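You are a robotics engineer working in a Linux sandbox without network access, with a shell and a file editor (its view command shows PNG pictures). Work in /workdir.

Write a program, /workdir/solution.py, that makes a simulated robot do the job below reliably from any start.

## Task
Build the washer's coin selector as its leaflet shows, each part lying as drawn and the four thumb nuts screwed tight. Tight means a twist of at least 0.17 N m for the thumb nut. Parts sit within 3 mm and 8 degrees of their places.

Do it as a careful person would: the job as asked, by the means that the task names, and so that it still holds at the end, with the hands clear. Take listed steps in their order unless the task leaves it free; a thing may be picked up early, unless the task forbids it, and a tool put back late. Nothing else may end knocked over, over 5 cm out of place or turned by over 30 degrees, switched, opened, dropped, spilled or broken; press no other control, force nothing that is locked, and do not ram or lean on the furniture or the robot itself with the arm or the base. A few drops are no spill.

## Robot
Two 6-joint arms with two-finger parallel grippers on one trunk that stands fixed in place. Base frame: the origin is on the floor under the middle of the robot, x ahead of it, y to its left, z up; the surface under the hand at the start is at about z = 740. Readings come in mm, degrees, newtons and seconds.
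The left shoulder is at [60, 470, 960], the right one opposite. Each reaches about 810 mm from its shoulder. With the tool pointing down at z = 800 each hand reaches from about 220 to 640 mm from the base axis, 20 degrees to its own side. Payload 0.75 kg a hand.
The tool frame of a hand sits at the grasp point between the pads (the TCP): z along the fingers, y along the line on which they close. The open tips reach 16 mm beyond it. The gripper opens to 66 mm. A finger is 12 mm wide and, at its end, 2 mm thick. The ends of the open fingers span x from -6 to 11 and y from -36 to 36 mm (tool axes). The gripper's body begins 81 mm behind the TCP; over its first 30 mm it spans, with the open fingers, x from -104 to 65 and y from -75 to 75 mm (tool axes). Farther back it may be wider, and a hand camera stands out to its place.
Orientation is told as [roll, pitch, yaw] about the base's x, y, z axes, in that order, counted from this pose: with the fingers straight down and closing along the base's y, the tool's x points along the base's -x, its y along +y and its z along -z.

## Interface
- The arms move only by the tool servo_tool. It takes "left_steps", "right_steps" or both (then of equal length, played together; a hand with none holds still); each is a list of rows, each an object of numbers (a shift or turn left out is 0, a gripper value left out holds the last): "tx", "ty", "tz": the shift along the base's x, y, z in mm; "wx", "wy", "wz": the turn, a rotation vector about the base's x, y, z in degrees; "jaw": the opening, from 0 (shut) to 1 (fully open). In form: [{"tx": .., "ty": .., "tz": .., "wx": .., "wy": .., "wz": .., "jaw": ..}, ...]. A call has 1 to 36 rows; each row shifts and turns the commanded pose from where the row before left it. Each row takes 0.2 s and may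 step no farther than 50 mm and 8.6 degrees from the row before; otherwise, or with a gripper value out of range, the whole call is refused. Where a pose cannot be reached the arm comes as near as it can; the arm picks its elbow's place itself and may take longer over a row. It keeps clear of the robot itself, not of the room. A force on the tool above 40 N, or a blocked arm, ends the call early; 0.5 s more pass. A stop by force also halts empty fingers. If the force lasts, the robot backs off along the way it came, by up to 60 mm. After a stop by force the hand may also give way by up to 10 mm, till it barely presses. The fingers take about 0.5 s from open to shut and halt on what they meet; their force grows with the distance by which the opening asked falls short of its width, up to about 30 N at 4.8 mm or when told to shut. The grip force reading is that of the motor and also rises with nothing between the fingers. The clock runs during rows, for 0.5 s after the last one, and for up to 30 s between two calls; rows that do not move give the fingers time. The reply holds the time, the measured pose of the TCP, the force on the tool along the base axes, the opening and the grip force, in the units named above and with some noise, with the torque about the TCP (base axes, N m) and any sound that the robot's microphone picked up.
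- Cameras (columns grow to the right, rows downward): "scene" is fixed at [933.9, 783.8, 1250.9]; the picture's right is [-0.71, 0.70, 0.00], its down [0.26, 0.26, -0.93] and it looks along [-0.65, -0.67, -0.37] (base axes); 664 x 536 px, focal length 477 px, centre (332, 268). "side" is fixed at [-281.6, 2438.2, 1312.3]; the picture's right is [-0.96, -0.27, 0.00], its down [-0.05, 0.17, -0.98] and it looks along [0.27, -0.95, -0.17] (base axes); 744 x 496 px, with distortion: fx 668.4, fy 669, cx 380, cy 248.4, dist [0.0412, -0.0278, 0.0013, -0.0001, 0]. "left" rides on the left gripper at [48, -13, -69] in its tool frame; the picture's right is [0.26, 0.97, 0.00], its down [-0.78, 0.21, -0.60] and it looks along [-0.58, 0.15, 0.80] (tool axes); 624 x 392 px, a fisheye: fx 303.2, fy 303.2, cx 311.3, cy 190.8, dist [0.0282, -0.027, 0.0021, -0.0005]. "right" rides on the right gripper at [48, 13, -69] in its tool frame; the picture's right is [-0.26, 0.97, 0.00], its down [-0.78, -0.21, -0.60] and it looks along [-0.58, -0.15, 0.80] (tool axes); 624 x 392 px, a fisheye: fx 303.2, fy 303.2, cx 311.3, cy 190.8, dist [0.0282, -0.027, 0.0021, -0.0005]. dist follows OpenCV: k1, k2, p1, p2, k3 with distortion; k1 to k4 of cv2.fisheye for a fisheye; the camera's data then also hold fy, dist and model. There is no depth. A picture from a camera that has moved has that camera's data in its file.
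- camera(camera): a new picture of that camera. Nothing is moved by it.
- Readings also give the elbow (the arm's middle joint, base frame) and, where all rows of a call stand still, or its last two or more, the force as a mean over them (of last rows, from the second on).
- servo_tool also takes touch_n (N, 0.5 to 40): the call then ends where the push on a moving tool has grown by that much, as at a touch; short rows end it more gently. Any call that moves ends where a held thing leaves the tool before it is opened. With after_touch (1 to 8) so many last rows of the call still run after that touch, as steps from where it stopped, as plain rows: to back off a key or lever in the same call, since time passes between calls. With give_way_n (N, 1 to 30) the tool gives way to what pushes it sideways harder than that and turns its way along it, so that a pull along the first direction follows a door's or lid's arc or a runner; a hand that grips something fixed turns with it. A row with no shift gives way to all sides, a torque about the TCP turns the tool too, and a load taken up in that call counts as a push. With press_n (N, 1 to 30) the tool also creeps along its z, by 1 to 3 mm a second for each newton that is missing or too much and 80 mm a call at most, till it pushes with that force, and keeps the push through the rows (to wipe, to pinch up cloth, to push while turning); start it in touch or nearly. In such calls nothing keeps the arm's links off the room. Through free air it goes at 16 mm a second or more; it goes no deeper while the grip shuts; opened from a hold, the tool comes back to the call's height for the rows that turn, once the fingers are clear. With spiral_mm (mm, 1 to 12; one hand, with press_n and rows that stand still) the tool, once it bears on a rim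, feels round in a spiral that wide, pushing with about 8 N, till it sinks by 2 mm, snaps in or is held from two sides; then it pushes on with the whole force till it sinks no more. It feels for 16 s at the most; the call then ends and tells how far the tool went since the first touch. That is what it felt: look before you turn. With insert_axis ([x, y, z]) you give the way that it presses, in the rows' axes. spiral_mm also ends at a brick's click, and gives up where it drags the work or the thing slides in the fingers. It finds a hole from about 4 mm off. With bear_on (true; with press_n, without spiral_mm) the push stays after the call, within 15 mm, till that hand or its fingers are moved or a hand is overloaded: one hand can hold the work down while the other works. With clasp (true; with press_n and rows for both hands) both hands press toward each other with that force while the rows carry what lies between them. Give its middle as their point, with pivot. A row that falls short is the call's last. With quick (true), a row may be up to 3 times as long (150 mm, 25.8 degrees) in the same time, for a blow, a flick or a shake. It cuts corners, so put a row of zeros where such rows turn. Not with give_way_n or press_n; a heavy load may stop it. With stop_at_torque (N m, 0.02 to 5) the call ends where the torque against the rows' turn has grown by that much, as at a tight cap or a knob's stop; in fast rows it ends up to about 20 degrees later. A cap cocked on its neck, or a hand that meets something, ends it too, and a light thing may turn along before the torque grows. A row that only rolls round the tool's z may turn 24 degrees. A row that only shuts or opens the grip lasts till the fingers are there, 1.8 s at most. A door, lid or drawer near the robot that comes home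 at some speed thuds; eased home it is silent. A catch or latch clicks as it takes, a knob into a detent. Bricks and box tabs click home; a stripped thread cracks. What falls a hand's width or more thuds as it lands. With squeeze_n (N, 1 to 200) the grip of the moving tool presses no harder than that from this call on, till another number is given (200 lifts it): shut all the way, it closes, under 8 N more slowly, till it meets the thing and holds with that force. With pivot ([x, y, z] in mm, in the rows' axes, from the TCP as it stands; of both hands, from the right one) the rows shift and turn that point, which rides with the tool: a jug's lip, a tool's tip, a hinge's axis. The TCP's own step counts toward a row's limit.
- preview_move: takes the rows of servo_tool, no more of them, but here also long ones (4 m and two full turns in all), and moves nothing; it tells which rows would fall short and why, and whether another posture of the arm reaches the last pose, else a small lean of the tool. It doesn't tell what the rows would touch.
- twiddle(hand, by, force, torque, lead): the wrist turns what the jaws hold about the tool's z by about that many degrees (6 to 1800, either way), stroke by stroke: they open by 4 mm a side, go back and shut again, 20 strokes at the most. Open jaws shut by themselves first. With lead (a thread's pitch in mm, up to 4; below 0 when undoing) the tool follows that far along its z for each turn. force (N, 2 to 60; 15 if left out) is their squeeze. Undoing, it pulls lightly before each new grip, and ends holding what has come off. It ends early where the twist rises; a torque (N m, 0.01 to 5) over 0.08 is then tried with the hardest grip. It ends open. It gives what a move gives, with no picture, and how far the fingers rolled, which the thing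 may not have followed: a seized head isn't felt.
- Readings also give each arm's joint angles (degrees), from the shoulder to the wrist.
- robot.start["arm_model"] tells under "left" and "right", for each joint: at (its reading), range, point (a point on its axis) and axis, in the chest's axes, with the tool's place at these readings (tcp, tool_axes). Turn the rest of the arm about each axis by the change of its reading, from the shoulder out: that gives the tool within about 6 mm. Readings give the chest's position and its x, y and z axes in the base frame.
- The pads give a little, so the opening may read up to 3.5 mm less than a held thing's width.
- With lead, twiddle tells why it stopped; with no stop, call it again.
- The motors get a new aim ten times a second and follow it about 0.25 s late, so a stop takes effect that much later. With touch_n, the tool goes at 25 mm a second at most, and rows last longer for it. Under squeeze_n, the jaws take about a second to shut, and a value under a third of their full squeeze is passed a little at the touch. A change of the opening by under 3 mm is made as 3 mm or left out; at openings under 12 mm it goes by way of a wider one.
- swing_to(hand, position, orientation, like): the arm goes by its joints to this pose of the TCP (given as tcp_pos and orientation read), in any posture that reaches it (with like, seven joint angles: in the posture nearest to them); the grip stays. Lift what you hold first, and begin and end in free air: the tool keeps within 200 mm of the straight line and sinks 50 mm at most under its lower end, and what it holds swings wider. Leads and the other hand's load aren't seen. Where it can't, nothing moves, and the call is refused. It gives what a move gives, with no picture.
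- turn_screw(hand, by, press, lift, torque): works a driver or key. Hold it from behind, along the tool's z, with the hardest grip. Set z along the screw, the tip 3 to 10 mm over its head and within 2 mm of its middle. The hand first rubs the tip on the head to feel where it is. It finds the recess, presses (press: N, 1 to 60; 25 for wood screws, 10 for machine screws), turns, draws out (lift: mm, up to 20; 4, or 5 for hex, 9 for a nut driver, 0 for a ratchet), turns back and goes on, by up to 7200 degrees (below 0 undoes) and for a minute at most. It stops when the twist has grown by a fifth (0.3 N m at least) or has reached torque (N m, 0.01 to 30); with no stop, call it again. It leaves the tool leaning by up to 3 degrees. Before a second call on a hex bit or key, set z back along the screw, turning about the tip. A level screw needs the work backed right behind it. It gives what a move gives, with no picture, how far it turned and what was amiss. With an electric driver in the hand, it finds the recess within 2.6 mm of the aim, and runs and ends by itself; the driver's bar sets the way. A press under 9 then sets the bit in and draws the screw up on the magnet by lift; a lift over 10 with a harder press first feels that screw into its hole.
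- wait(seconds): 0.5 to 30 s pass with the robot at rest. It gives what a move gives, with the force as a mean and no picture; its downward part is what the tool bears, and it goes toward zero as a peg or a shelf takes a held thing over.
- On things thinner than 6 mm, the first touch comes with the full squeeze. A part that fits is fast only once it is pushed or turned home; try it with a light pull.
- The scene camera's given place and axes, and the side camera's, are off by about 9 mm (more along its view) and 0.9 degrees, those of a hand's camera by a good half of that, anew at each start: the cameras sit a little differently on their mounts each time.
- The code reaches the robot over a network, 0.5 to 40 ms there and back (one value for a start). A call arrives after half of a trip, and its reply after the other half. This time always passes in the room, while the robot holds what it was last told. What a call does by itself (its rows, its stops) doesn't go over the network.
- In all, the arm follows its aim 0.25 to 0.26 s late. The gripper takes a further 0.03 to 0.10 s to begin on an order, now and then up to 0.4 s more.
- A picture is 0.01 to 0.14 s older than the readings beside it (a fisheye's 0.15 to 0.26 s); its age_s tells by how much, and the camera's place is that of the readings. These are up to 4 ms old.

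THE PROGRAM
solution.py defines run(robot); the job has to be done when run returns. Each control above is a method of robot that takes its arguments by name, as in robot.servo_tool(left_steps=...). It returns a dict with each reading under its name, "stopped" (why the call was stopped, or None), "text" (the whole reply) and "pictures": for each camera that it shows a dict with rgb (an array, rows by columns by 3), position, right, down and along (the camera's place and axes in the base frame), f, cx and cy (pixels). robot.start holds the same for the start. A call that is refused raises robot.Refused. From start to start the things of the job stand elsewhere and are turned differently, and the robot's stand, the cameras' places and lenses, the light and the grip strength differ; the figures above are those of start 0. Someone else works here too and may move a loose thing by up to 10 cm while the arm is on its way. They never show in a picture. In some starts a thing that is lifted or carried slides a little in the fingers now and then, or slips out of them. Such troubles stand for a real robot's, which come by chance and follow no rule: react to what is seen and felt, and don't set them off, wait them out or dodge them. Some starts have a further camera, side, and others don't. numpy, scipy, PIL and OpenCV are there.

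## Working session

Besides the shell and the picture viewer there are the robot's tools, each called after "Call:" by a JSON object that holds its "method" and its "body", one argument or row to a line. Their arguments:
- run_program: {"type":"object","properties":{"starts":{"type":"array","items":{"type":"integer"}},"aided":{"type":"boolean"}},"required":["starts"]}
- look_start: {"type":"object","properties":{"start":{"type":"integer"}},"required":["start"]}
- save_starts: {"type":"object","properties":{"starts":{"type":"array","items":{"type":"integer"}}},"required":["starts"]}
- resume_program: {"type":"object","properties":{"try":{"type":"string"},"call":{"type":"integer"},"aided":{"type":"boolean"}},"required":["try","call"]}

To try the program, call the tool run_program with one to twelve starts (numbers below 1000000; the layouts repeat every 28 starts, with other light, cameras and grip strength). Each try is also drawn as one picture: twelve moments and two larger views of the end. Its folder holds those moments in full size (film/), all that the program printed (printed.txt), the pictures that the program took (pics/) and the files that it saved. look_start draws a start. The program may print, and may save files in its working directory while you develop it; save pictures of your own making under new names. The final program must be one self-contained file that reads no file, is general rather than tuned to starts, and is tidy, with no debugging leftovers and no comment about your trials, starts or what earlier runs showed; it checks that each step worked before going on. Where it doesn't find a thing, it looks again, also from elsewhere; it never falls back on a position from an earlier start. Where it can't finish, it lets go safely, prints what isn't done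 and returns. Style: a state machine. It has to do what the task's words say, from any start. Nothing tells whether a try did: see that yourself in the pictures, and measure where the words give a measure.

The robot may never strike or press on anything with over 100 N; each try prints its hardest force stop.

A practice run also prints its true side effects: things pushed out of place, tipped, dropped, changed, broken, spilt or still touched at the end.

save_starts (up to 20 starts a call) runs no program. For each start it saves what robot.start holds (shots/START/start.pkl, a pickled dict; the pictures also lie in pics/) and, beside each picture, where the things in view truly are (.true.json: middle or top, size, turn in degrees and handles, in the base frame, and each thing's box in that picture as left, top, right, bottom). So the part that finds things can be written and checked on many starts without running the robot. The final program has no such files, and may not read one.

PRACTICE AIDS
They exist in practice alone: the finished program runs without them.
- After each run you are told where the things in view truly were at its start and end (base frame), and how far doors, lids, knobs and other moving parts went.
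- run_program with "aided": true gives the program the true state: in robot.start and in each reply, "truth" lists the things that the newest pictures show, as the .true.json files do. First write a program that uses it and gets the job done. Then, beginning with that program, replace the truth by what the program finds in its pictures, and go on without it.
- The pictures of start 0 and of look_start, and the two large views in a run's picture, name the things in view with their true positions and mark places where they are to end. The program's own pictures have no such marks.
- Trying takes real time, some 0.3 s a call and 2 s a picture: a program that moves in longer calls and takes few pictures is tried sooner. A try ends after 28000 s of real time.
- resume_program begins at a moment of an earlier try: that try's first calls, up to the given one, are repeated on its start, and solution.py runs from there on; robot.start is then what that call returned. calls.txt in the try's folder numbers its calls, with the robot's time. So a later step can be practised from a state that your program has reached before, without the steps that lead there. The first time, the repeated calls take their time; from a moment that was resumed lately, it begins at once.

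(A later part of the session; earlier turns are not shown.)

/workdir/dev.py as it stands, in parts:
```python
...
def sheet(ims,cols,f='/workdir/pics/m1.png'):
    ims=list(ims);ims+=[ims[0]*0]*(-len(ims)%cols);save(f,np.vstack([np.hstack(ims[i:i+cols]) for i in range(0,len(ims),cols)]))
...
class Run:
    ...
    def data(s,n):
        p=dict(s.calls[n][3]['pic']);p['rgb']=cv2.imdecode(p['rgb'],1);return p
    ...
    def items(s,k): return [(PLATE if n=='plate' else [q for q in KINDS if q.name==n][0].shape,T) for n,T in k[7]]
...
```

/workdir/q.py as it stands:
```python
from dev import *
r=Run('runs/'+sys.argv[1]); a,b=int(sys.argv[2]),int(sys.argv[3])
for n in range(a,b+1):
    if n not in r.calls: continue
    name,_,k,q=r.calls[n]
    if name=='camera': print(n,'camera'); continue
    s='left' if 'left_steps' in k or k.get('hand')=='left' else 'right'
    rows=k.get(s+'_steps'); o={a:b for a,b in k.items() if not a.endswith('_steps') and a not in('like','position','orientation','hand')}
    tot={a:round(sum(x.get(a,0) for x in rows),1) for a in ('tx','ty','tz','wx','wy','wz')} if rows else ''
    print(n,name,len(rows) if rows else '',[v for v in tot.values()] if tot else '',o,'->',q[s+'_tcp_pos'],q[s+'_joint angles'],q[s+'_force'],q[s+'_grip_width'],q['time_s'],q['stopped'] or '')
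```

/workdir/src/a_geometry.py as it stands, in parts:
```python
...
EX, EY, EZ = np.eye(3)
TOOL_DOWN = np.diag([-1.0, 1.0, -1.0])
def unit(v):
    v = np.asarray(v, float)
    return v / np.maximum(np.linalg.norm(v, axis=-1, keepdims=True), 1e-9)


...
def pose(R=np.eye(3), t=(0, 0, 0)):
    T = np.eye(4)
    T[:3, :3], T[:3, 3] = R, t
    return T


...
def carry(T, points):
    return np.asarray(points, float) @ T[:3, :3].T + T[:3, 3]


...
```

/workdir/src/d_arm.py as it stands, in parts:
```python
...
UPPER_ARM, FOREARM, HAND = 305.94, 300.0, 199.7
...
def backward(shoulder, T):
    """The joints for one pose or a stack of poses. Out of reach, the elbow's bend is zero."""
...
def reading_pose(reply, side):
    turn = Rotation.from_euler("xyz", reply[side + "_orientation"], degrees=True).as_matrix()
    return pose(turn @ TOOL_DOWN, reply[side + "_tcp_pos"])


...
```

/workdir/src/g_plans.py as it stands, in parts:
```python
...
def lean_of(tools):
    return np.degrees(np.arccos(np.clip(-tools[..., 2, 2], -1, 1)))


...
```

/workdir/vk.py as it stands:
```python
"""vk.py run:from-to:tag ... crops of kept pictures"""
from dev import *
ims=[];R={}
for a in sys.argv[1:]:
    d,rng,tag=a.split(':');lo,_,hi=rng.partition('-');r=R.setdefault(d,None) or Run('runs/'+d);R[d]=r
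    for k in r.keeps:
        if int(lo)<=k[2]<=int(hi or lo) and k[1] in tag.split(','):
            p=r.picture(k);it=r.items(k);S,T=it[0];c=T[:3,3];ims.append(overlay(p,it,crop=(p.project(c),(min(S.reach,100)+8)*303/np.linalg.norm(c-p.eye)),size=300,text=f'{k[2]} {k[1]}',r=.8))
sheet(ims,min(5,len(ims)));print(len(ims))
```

```bash
cd /workdir && awk -F'[][]' '$2>=535 && $2<=575' runs/034_start20/notes.txt | grep -v -e sight | cut -c1-170; echo; awk -F'[][]' '$2>=75 && $2<=100' runs/034_start17/notes.txt | cut -c1-250; echo; awk -F'[][]' '$2>=200 && $2<=290' runs/034_start24/notes.txt | grep -v -e sight -e ' down '| cut -c1-250; python3 vk.py 034_start20:535-560:seen,near 034_start17:75-95:seen,near 034_start24:200-292:seen,near
```

```text
[535]   CHECK spacer 2 0.65 [-0.16 -0.27 -1.17 -0.51  0.3   0.28]
[535] == choose spacer left
[535]   plan spacer left cost 3.69 seat leans 29.28 29.69 width 14 [287.05 286.62 758.89]
[535] == approach spacer left
[537]   seen 0.59 [ 0.55 -1.02  0.    0.86 -0.28  1.24]
[537] == grasp spacer left
[541]   down [-0.52 -0.28  0.13  1.86 -1.57 -0.56] trim [-0.16 -0.11  0.11 -0.37  0.41  0.47]
[541]   near 0.70 0.63 [ 0.72 -1.63  3.34 -0.16 -0.33 -0.14]
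[544]   down [ 0.46  0.33  0.07 -3.03  2.99 -0.67] trim [-0.08 -0.11 -0.09 -0.06  0.25  0.25]
[544]   near 0.23 0.12 [-1.64 -0.65 -0.72  0.09 -1.13 -0.84]
[544] == give_up_hold spacer left
[544] ! give up hold
[546] == choose spacer left
[546]   plan spacer left cost 5.76 seat leans 30.00 30.01 width 14 [287.75 286.   759.99]
[546] == approach spacer left
[548]   seen 0.11 [ 2.31  1.63 -0.   -4.91  6.05  2.83]
[548] == choose spacer left
[548] == search spacer left
[554]   finds spacer 0.70 [251. 288.];
[554]   found spacer 0.70 [250.69 287.69 746.68] tilt 90.59
[554] == choose spacer left
[554]   plan spacer left cost 14.95 relay leans 45.00 32.41 width 14 [250.69 287.69 746.68]
[554] == approach spacer left
[556]   seen 0.57 [-0.64  0.69  1.49 -0.16 -0.81 -1.  ]
[556] == grasp spacer left
[560]   down [-0.08 -0.61 -0.03  3.7  -0.52  0.37] trim [-0.03  0.1   0.37 -0.06  0.08 -0.03]
[560]   near 0.66 0.57 [ 1.47 -1.62 -0.6   0.74  0.28  1.12]
[563]   down [-1.31 -1.22  0.06 -0.14  0.22  0.15] trim [-0.11  0.08  0.35 -0.01  0.01 -0.14]
[563]   near 0.71 0.60 [ 1.18 -1.57 -0.   -0.07  0.16 -0.13]
[564]   grip 12.10 of 14 33.70 [ 0.09  0.04 -0.1  -0.86 -0.03 -0.57]
[566]   load 0.76 0.07 [-0.47  1.15  0.48  1.83 -0.25 -2.01] [ 1.94 -0.25 10.24]
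[566] == carry spacer left
[566] == set_down spacer left
[571]   down [ 0.16 -0.14 -0.2   2.14  2.2  -0.88] trim [-0.22 -0.07  0.02 -0.23 -0.09 -0.28]
[574] == choose spacer left
[574]   plan spacer right cost 2.35 seat leans 20.00 20.03 width 14 [343.39   8.58 759.  ]
[574] == approach spacer left

[75]   finds switch 0.66 [ 634. -169.]; switch 0.66 [ 634. -169.]; switch 0.26 [ 622. -170.];
[75]   found switch 0.66 [ 634.27 -169.22  747.04] tilt 88.93
[75] == choose  right
[75] ! aside magnet [624.02  25.38 746.14] 13.65
[75] == approach magnet right
[78]   seen 0.78 [0.7  0.16 0.03 0.64 0.42 0.43]
[78] == grasp magnet left
[82]   down [-0.3  -0.19  0.12 -0.51  2.16  2.92] trim [-0.12  0.9  -0.9  -0.21  0.9   0.39]
[82]   near 0.83 0.72 [-0.86 -2.38  0.75  0.61 -0.19 -0.06]
[83]    >> swing_to stopped (left hand): the force on the tool passed its limit at 40 N (the readings are from after the stop); the commanded pose is now the measured one
[83] hindered it found no way there; nothing moved
[83] == hindered magnet left
[86] == choose magnet left
[86] ! aside magnet [625.27  25.61 746.51] 15.49
[86] == approach magnet left
[88]   seen 0.84 [-1.5  -2.44  0.   -0.55 -0.3  -0.31]
[88] == grasp magnet left
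[92]   down [ 0.63  0.66 -0.26 -2.66 -0.97 -5.84] trim [-0.    0.41 -0.32 -0.06  0.28  0.16]
[92]   near 0.80 0.63 [ 0.79  2.75 -0.61  1.18 -0.27  0.19]
[95]   down [-0.6  -0.6   0.09  0.07 -1.82  2.56] trim [ 0.08  0.4  -0.04 -0.1   0.07  0.32]
[95]   near 0.80 0.65 [ 0.67  2.48 -0.03  0.62  0.25  0.06]
[96]   grip 14.50 of 16 32.60 [ 0.07  0.18 -0.23 -0.56  0.15 -2.34]
[98]   load 0.85 0.69 [-0.16  2.67  0.07  0.09  0.15 -1.32] [ 7.64  0.15 13.28]
[98] == carry magnet left
[98] == set_down magnet left

[200]   CHECK long ramp 2 0.87 [ 0.23 -0.26  0.1   0.27 -0.2  -0.2 ]
[200] == choose long ramp right
[200]   plan anvil right cost 32.57 seat leans 45.00 45.03 width 22 [ 710.5  -174.53  747.08]
[200] == approach anvil right
[203]   seen 0.38 [  0.31   0.19 -79.55  12.69  -6.51  -0.04]
[203] == choose anvil right
[203] == search anvil right
[210]   finds anvil 0.29 [ 708. -197.]; anvil 0.25 [ 624. -157.]; anvil 0.22 [ 625. -219.];
[210] == choose anvil right
[210] == search anvil right
[214]   finds anvil 0.39 [ 729. -187.]; anvil 0.29 [ 714. -182.];
[214] == choose anvil right
[214] == search anvil right
[218]   finds anvil 0.34 [ 615. -173.]; anvil 0.07 [ 614. -116.];
[218] == choose anvil right
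[218] == search anvil right
[262]   finds anvil 0.59 [ 506. -497.]; anvil 0.44 [ 645. -229.]; anvil 0.32 [ 624. -385.]; anvil 0.28 [700. 205.]; anvil 0.27 [ 284. -476.]; anvil 0.25 [ 281. -325.]; anvil 0.22 [ 284. -447.]; anvil 0.21 [ 282. -423.];
[262] == choose anvil right
[262] == search anvil right
[266]   found anvil 0.73 [ 506.35 -494.46  754.02] tilt 27.74
[266]   finds
[266] == choose anvil right
[266]   plan anvil right cost 9.04 relay leans 25.15 8.08 width 22 [ 506.35 -494.46  754.02]
[266] == approach anvil right
[268]   seen 0.76 [-12.94   6.48   2.37  -2.95   1.53   0.92]
[268] == choose anvil right
[268]   plan anvil right cost 7.60 relay leans 5.57 9.16 width 14 [ 503.4  -492.92  754.94]
[268] == approach anvil right
[271]   seen 0.86 [ 1.25 -3.24 -1.21  2.05 -3.21  4.29]
[271] == grasp anvil right
[275]   near 0.80 0.74 [ 0.13 -1.57 -0.97  0.46 -0.41  0.66]
[278]   near 0.75 0.67 [-1.37 -0.7  -0.76  0.19 -0.01 -0.41]
[279]   grip 13.20 of 14 20.00 [-0.36  0.09 -0.16  0.62  0.36  0.13]
[281]   load 0.82 0.56 [-0.03 -1.54 -0.13 -0.63  0.03  0.06] [ 3.17  0.03 16.16]
[281] == carry anvil right
[281] == set_down anvil right
[288] == choose anvil right
[288]   plan anvil right cost 1.50 seat leans 0.00 0.10 width 14 [316.58 -28.48 758.  ]
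[288] == approach anvil right
[290]   seen 0.81 [-0.05  0.52 -0.59  0.69  0.28  0.37]
[290] == grasp anvil right
17
```

View /workdir/pics/m1.png

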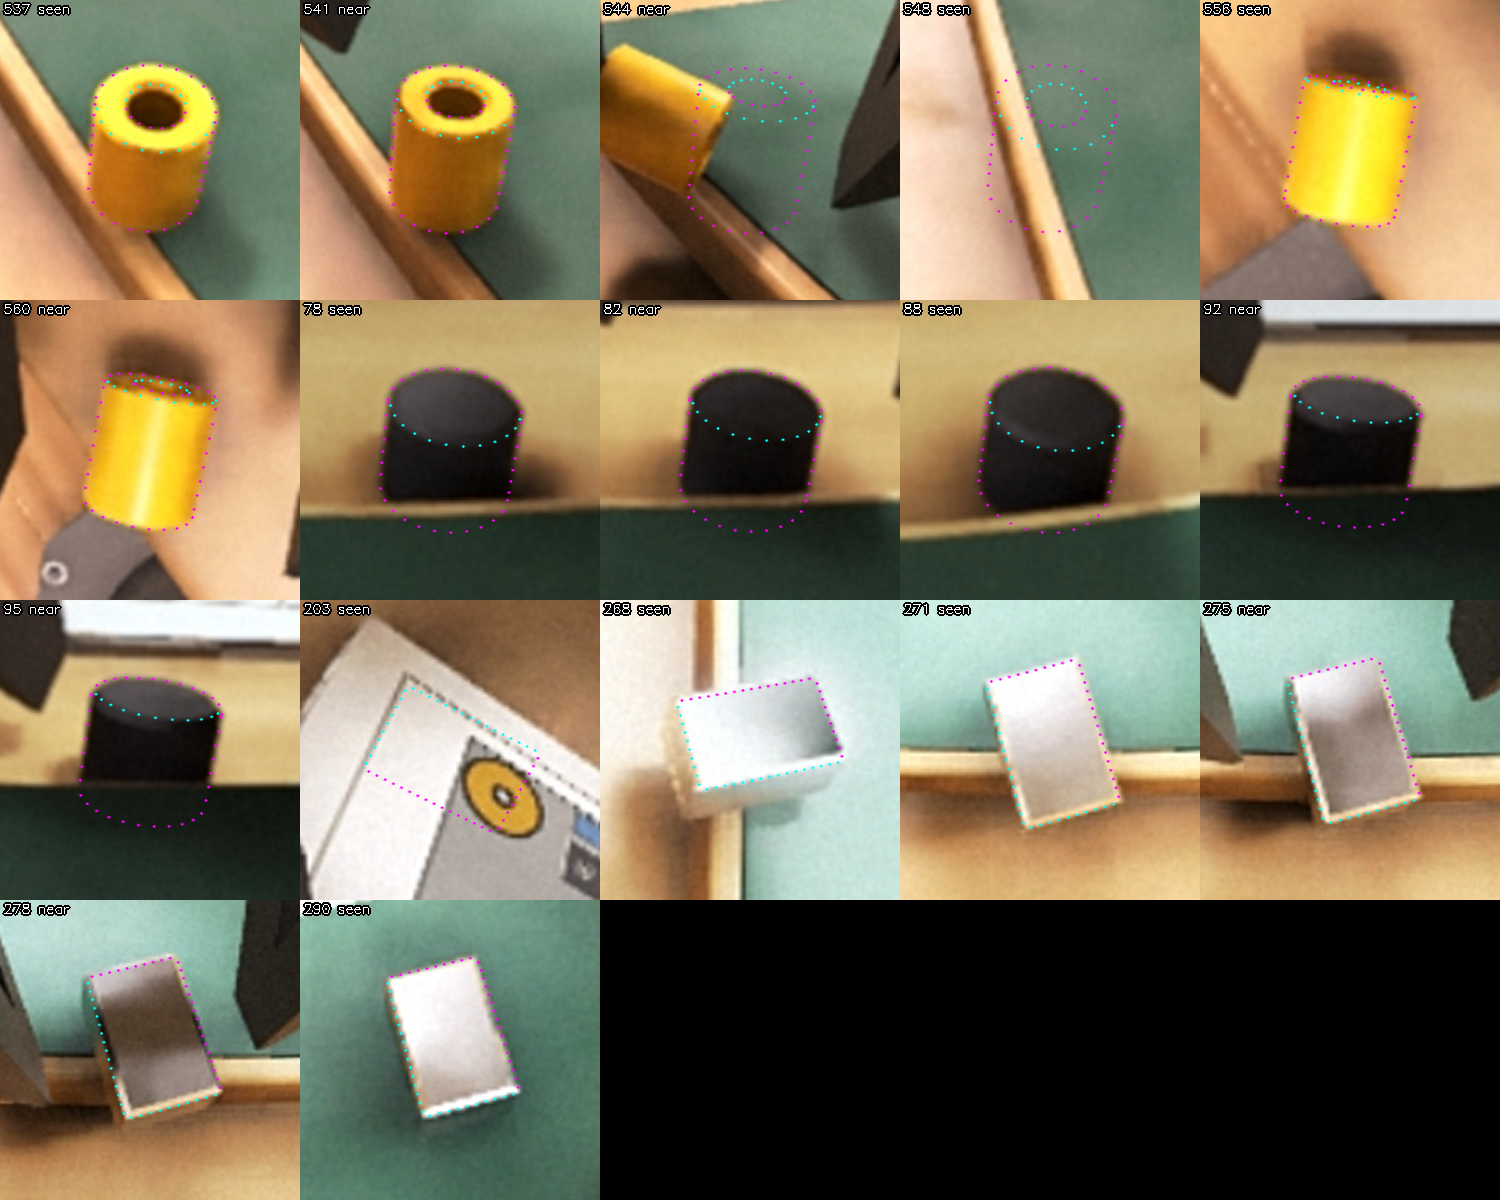

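```bash
cd /workdir && python3 q.py 034_start20 537 546 | cut -c1-260; python3 q.py 034_start17 78 86 | cut -c1-260; cat > t62.py <<'EOF'
from dev import *
r=Run('runs/'+sys.argv[1]);ims=[]
for n in map(int,sys.argv[2:]):
    d=r.data(n);im=np.ascontiguousarray(d['rgb'][::-1,::-1]);cv2.putText(im,str(n),(5,20),0,.6,(255,0,255),2);ims.append(im)
sheet(ims,2)
EOF
python3 t62.py 034_start20 537 541 544 548
```

```text
537 camera
538 servo_tool 3 [2.4, -2.9, -13.6, -0.0, -0.5, 0.0] {} -> [283.1, 289.0, 795.4] [58.0, 16.3, 0.0, 133.7, -41.6, 44.5, 138.5] [-3.0, 5.1, 4.6] 31.9 805.9 
539 swing_to   {} -> [288.0, 280.3, 800.1] [58.0, 15.9, 0.0, 132.7, -41.7, 44.3, 138.4] [-0.2, 1.9, -7.3] 31.9 806.6 
540 swing_to   {} -> [284.2, 286.3, 788.1] [58.1, 17.9, 0.0, 133.5, -42.9, 43.2, 140.2] [0.2, -2.3, 5.0] 31.9 807.9 
541 camera
542 swing_to   {} -> [287.9, 279.9, 789.5] [58.3, 18.0, 0.0, 132.7, -43.7, 42.9, 141.3] [-2.5, 3.5, 3.4] 31.9 809.2 
543 swing_to   {} -> [281.2, 280.3, 780.1] [59.5, 19.7, 0.0, 133.3, -44.6, 42.1, 142.3] [-10.7, -3.4, 26.0] 33.0 810.5 
544 camera
545 servo_tool 1 [0, 0, 0, 0, 0, 0] {} -> [280.6, 291.2, 771.0] [58.2, 21.1, 0.0, 134.0, -44.8, 41.4, 143.0] [-1.2, 0.7, 2.7] 31.9 811.8 
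546 servo_tool 8 [1.1, -2.6, 44.0, -0.9, -0.3, 0.1] {} -> [280.6, 290.9, 809.6] [58.0, 13.4, 0.0, 133.9, -39.3, 46.8, 135.4] [-0.9, 1.5, -7.1] 65.8 814.1 
78 camera
79 servo_tool 3 [4.4, 2.0, -15.6, 1.9, 2.6, 0.3] {} -> [627.3, 25.3, 790.5] [40.1, 69.4, 0.0, 33.3, -11.7, 38.5, 18.0] [-25.3, 22.3, 8.6] 34.0 165.4 
80 swing_to   {} -> [628.8, 20.2, 802.7] [40.3, 69.2, 0.0, 31.9, -11.5, 39.1, 17.9] [-10.1, 8.3, -0.2] 34.0 166.2 
81 swing_to   {} -> [626.2, 27.1, 781.1] [40.0, 69.7, 0.0, 34.6, -11.9, 37.0, 18.7] [-2.3, 3.4, 5.8] 34.0 167.5 
82 camera
83 swing_to   {} -> [631.8, 16.1, 809.9] [40.4, 69.1, 0.0, 31.4, -11.8, 37.9, 18.1] [-11.9, 11.0, 0.9] 34.0 169.3 stopped (left hand): the force on the tool passed its limit at 40 N (the readings are from after the stop); the commanded pose is now the measured
84 swing_to   {} -> [631.9, 16.0, 810.1] [40.4, 69.2, 0.0, 31.2, -11.8, 38.0, 18.0] [9.6, -8.1, 0.0] 34.0 170.5 
85 servo_tool 1 [0, 0, 0, 0, 0, 0] {} -> [631.8, 15.4, 814.9] [40.4, 69.0, 0.0, 30.7, -11.5, 38.7, 17.8] [-16.7, 14.7, 3.1] 40.0 171.4 
86 servo_tool 5 [0.8, -1.5, 43.0, -0.7, -0.7, 0.1] {} -> [631.4, 16.2, 836.1] [40.4, 67.2, 0.0, 30.0, -11.1, 41.5, 17.1] [22.3, -20.2, -5.2] 40.0 172.9 
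```

View /workdir/pics/m1.png

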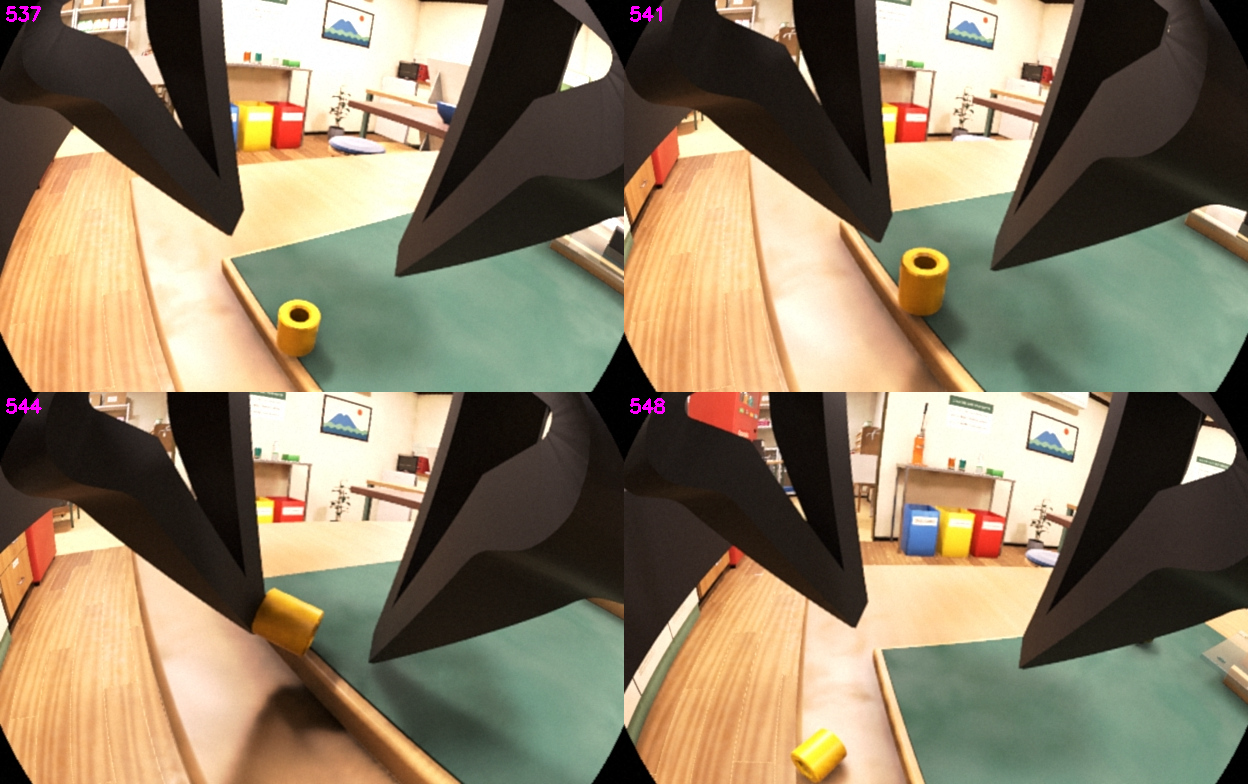

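```bash
cd /workdir && cat > t63.py <<'EOF'
"""back-off of come_down: tip displacement and joint motions by reach"""
from dev import *
import os
rows=[]
for d in sorted(glob.glob('runs/'+(sys.argv[1] if len(sys.argv)>1 else '034')+'*')):
    r=Run(d)
    for n,(name,_,k,q) in r.calls.items():
        if name=='camera' and n-2 in r.calls and r.calls[n-1][0]=='swing_to' and r.calls[n-2][0]=='swing_to':
            s=k['camera'];sh=np.array([60,470*(1 if s=='left' else -1),960.])
            A=reading_pose(r.calls[n-2][3],s);B=reading_pose(r.calls[n-1][3],s)
            cmd=[backward(sh,pose(Rotation.from_euler('xyz',r.calls[m][2]['orientation'],degrees=True).as_matrix()@TOOL_DOWN,r.calls[m][2]['position'])) for m in(n-2,n-1)]
            qa,qb=backward(sh,A),backward(sh,B)
            v=carry(A,16*EZ)-carry(B,16*EZ);rad=unit((B[:3,3]-sh)*[1,1,0]);tan=np.cross(EZ,rad)
            reach=(UPPER_ARM*np.cos(np.radians(qb[1]))+FOREARM*np.cos(np.radians(qb[1]+qb[2])))/540
            w=np.sign(cmd[1]-cmd[0])
            rows.append(np.r_[reach,v@rad,v@tan,v[2],v@B[:3,1],w*(qb-qa),np.abs(cmd[1]-cmd[0])-w*(qb-qa),w,lean_of(B)])
R=np.array(rows);print(len(R));pickle.dump(R,open('backoff.pkl','wb'))
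for lo in np.arange(.3,1.1,.1):
    m=(R[:,0]>=lo)&(R[:,0]<lo+.1)
    if m.sum()>2: print(f'{lo:.1f} n{m.sum():4d} rad/tan/z',np.median(R[m,1:4],0),'|y| p50,p95',np.percentile(np.abs(R[m,4]),[50,95]),'moved med',np.median(R[m,5:11],0),'p5',np.percentile(R[m,5:11],5,0),'lost med',np.median(R[m,11:17],0),'p95',np.percentile(R[m,11:17],95,0),'w',R[m,17:23].mean(0))
EOF
python3 t63.py
```

```text
1536
0.4 n  10 rad/tan/z [ 6.62 -1.57 11.92] |y| p50,p95 [2.2  7.06] moved med [0.2  2.1  0.7  0.64 1.65 0.65] p5 [-0.04  1.93  0.39 -0.16  0.72 -0.55] lost med [ 0.35  1.17  0.65 -0.07  0.08 -0.1 ] p95 [0.59 1.29 0.96 1.17 0.39 1.6 ] w [ 1.   1.   1.   1.  -1.  -0.6]
0.5 n  29 rad/tan/z [ 5.53 -1.74 11.6 ] |y| p50,p95 [5.33 7.85] moved med [0.26 1.87 0.6  0.4  1.47 0.6 ] p5 [-0.    1.67  0.36  0.02  0.86  0.06] lost med [0.29 1.21 0.75 0.09 0.05 0.03] p95 [0.55 1.44 0.99 0.43 0.5  0.43] w [ 1.    1.    1.    0.45 -1.    0.52]
0.6 n  44 rad/tan/z [ 5.89 -2.09 12.05] |y| p50,p95 [3.52 7.09] moved med [0.25 1.68 0.66 0.32 1.39 0.36] p5 [ 0.14  1.43  0.43 -0.03  1.03 -0.08] lost med [0.3  1.34 0.69 0.14 0.04 0.11] p95 [0.41 1.54 0.92 0.48 0.38 0.53] w [ 1.    1.    1.    0.77 -1.    0.14]
0.7 n  52 rad/tan/z [ 5.   -2.09 11.6 ] |y| p50,p95 [4.25 7.51] moved med [0.23 1.39 0.63 0.32 1.14 0.39] p5 [-0.21  0.46  0.18  0.04  0.18 -0.07] lost med [0.32 1.51 0.72 0.13 0.14 0.15] p95 [0.76 2.54 1.17 0.41 0.92 0.64] w [ 1.    1.    1.    0.62 -1.    0.08]
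0.8 n  72 rad/tan/z [ 4.37 -2.96 12.33] |y| p50,p95 [2.73 5.49] moved med [0.3  1.22 0.66 0.26 1.17 0.28] p5 [ 0.06  0.86  0.33 -0.03  0.63 -0.04] lost med [0.25 1.59 0.69 0.21 0.05 0.21] p95 [0.49 1.9  1.02 0.48 0.48 0.51] w [ 1.    1.    1.    0.75 -1.    0.42]
0.9 n 253 rad/tan/z [ 3.25 -3.02 12.51] |y| p50,p95 [1.63 5.73] moved med [0.26 0.99 0.71 0.29 1.14 0.23] p5 [ 0.06  0.64  0.31 -0.05  0.64 -0.07] lost med [0.29 1.72 0.64 0.17 0.06 0.22] p95 [0.49 2.05 1.04 0.5  0.55 0.52] w [ 1.    1.    1.    0.79 -1.    0.83]
1.0 n1072 rad/tan/z [ 2.39 -3.71 12.12] |y| p50,p95 [3.16 6.92] moved med [0.28 0.76 0.86 0.26 1.1  0.3 ] p5 [ 0.1   0.12  0.13 -0.05  0.49 -0.04] lost med [0.27 1.86 0.49 0.19 0.05 0.16] p95 [0.45 2.47 1.22 0.5  0.66 0.51] w [ 1.    1.    1.    0.82 -1.    0.07]
```

```bash
cd /workdir && grep -H -e '\] leaflet' -e '\] mat' runs/03[234]*/notes.txt | sed 's/runs.//; s/.notes.txt//' | awk '{printf "%s ", $0; if (NR%2==0) print ""}' | cut -c1-170; grep -m30 -e found -e finds runs/034_start24/notes.txt | head -24 | cut -c1-260; python3 t62.py 034_start24 203 206 208 210
```

```text
032_start0:[71] mat (885.0, 330.0) 0.70 [449.63 -48.36 750.97] -89.96 032_start0:[71] leaflet 0.88 [-138.26  214.71   -6.75] -6.72 
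032_start11:[71] mat (332.4775085449219, 888.8352661132812) 0.72 [445.1   52.82 751.08] -89.64 032_start11:[71] leaflet 0.78 [ 23.43 240.74  -6.  ] 6.35 
032_start15:[71] mat (890.0, 335.0) 0.62 [440.17 -49.02 751.02] -90.04 032_start15:[71] leaflet 0.47 [ 28.56 268.97  -6.51] -1.15 
032_start22:[71] mat (892.0136108398438, 330.4593811035156) 0.64 [ 442.65 -151.58  751.02] -90.38 032_start22:[71] leaflet 0.79 [-48.96 253.16  -6.82] -0.45 
032_start3:[71] mat (885.0, 330.0) 0.63 [450.75 -51.76 750.99] -90.27 032_start3:[71] leaflet 0.73 [-10.99 244.54  -5.72] 3.03 
032_start7:[71] mat (324.99993896484375, 429.99993896484375) 0.37 [ 448.34 -193.22  751.01] -90.65 032_start7:[139] mat (622.5119018554688, 328.45843505859375) 0.46 [449.
032_start7:[207] mat (614.9998779296875, 329.99993896484375) 0.46 [449.51 -96.72 751.01] -90.62 032_start8:[71] mat (329.17071533203125, 886.9956665039062) 0.59 [448.35  
032_start8:[71] leaflet 0.81 [ -0.88 260.2   -6.46] 4.09 032_start9:[71] mat (885.0, 330.0) 0.73 [451.56  48.24 751.04] -90.22 
032_start9:[71] leaflet 0.86 [-47.99 258.52  -5.57] -6.04 033_start12:[71] mat 0.85 [ -0.17 -35.57  -9.97] -0.00 
033_start12:[71] leaflet 0.86 [-107.6   262.15   -6.37] -3.12 033_start14:[71] mat 0.76 [  0.49 -34.88  -9.92] 0.05 
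033_start14:[71] leaflet 0.47 [-106.45  219.89   -7.29] -3.81 033_start17:[71] mat 0.55 [ -0.05 -33.82  -9.95] -0.19 
033_start17:[71] leaflet 0.79 [  2.53 232.97  -6.02] 4.97 033_start2:[71] mat 0.69 [  0.5  -34.74  -9.96] 0.19 
033_start2:[71] leaflet 0.81 [-25.09 239.72  -5.64] -2.63 033_start24:[71] mat 0.63 [  0.09 -35.    -9.95] -0.11 
033_start24:[71] leaflet 0.73 [-56.34 243.97  -5.88] -0.78 033_start4:[71] mat 0.56 [  1.14 -34.38  -9.98] -0.14 
033_start4:[71] leaflet 0.82 [ -4.63 247.93  -6.35] -6.05 033_start7:[71] mat 0.59 [  0.41 -35.85 -10.02] 0.08 
033_start7:[71] leaflet 0.76 [ 34.08 252.35  -6.4 ] 6.78 033_start8:[71] mat 0.61 [ -0.11 -33.43  -9.96] -0.15 
033_start8:[71] leaflet 0.79 [ -0.83 260.31  -6.11] 4.15 034_start12:[71] mat 0.85 [  0.06 -35.59  -9.99] 0.07 
034_start12:[71] leaflet 0.85 [-107.69  262.25   -6.41] -3.23 034_start14:[71] mat 0.76 [  0.27 -35.02  -9.93] 0.03 
034_start14:[71] leaflet 0.47 [-95.88 221.58  -6.5 ] -5.58 034_start17:[71] mat 0.58 [  0.15 -34.02  -9.95] -0.17 
034_start17:[71] leaflet 0.79 [  2.38 233.31  -5.9 ] 4.98 034_start18:[71] mat 0.56 [ -0.81 -35.33  -9.96] -0.37 
034_start18:[71] leaflet 0.77 [ -7.22 235.77  -5.96] -7.70 034_start2:[71] mat 0.68 [  0.43 -35.02  -9.96] 0.10 
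034_start2:[71] leaflet 0.79 [-25.22 239.92  -5.7 ] -2.51 034_start20:[71] mat 0.72 [  0.06 -34.9   -9.98] -0.04 
034_start20:[71] leaflet 0.73 [-140.22  247.75   -6.02] -6.82 034_start23:[71] mat 0.62 [  0.53 -35.59  -9.97] -0.24 
034_start23:[71] leaflet 0.33 [ 37.22 240.96  -6.91] -0.11 034_start24:[71] mat 0.65 [  0.12 -34.72  -9.93] -0.08 
034_start24:[71] leaflet 0.73 [-56.14 243.8   -5.96] -0.85 
[71]   found nut 0.83 [580.33  19.11 757.48] tilt 0.33
[71]   found nut 0.82 [348.75 336.2  756.93] tilt 0.07
[71]   found spacer 0.80 [411.64  78.93 758.74] tilt 0.15
[71]   found long ramp 0.82 [353.33 -88.73 757.74] tilt 0.55
[71]   found nut 0.83 [317.62  40.75 756.14] tilt 0.27
[71]   found spacer 0.79 [396.96 235.56 759.  ] tilt 0.41
[71]   found spacer 0.79 [406.46 366.75 758.62] tilt 0.14
[71]   found spacer 0.77 [445.67 163.95 758.87] tilt 0.61
[71]   found switch 0.76 [ 665.9  -233.95  747.09] tilt 0.09
[71]   found cover 0.81 [540.25 225.98 776.57] tilt 0.31
[71]   found magnet 0.88 [ 640.98 -174.81  746.73] tilt 0.31
[71]   found wedge 0.73 [ 388.23 -303.37  757.52] tilt 0.77
[71]   found roller 0.74 [ 612.21 -416.    758.16] tilt 0.34
[71]   found cradle 0.73 [ 304.97 -282.54  757.49] tilt 0.48
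[71]   finds short ramp 0.71 [ 604. -449.]; nut 0.69 [292. 250.]; lever 0.64 [ 388. -419.]; lever 0.59 [ 389. -420.]; anvil 0.56 [ 661. -233.]; roller 0.53 [ 642. -175.]; anvil 0.53 [546. 228.]; lever 0.50 [ 394. -425.];
[71]   found short ramp 0.71 [ 603.6  -449.49  758.32] tilt 0.39
[71]   found nut 0.69 [291.94 250.15 756.92] tilt 0.05
[71]   found lever 0.64 [ 388.19 -419.16  757.67] tilt 0.14
[75]   finds anvil 0.28 [ 622. -439.]; anvil 0.24 [ 631. -385.]; anvil 0.21 [ 631. -401.]; anvil 0.21 [ 631. -384.];
[79]   finds anvil 0.28 [ 630. -344.]; anvil 0.22 [ 619. -322.];
[83]   finds anvil 0.31 [ 629. -468.]; anvil 0.30 [ 628. -435.]; anvil 0.23 [ 630. -467.];
[87]   finds anvil 0.47 [ 710. -175.]; anvil 0.34 [ 706. -155.]; anvil 0.32 [ 707. -184.]; anvil 0.22 [ 687. -136.];
[87]   found anvil 0.47 [ 710.5  -174.53  747.08] tilt 0.22
[210]   finds anvil 0.29 [ 708. -197.]; anvil 0.25 [ 624. -157.]; anvil 0.22 [ 625. -219.];
```

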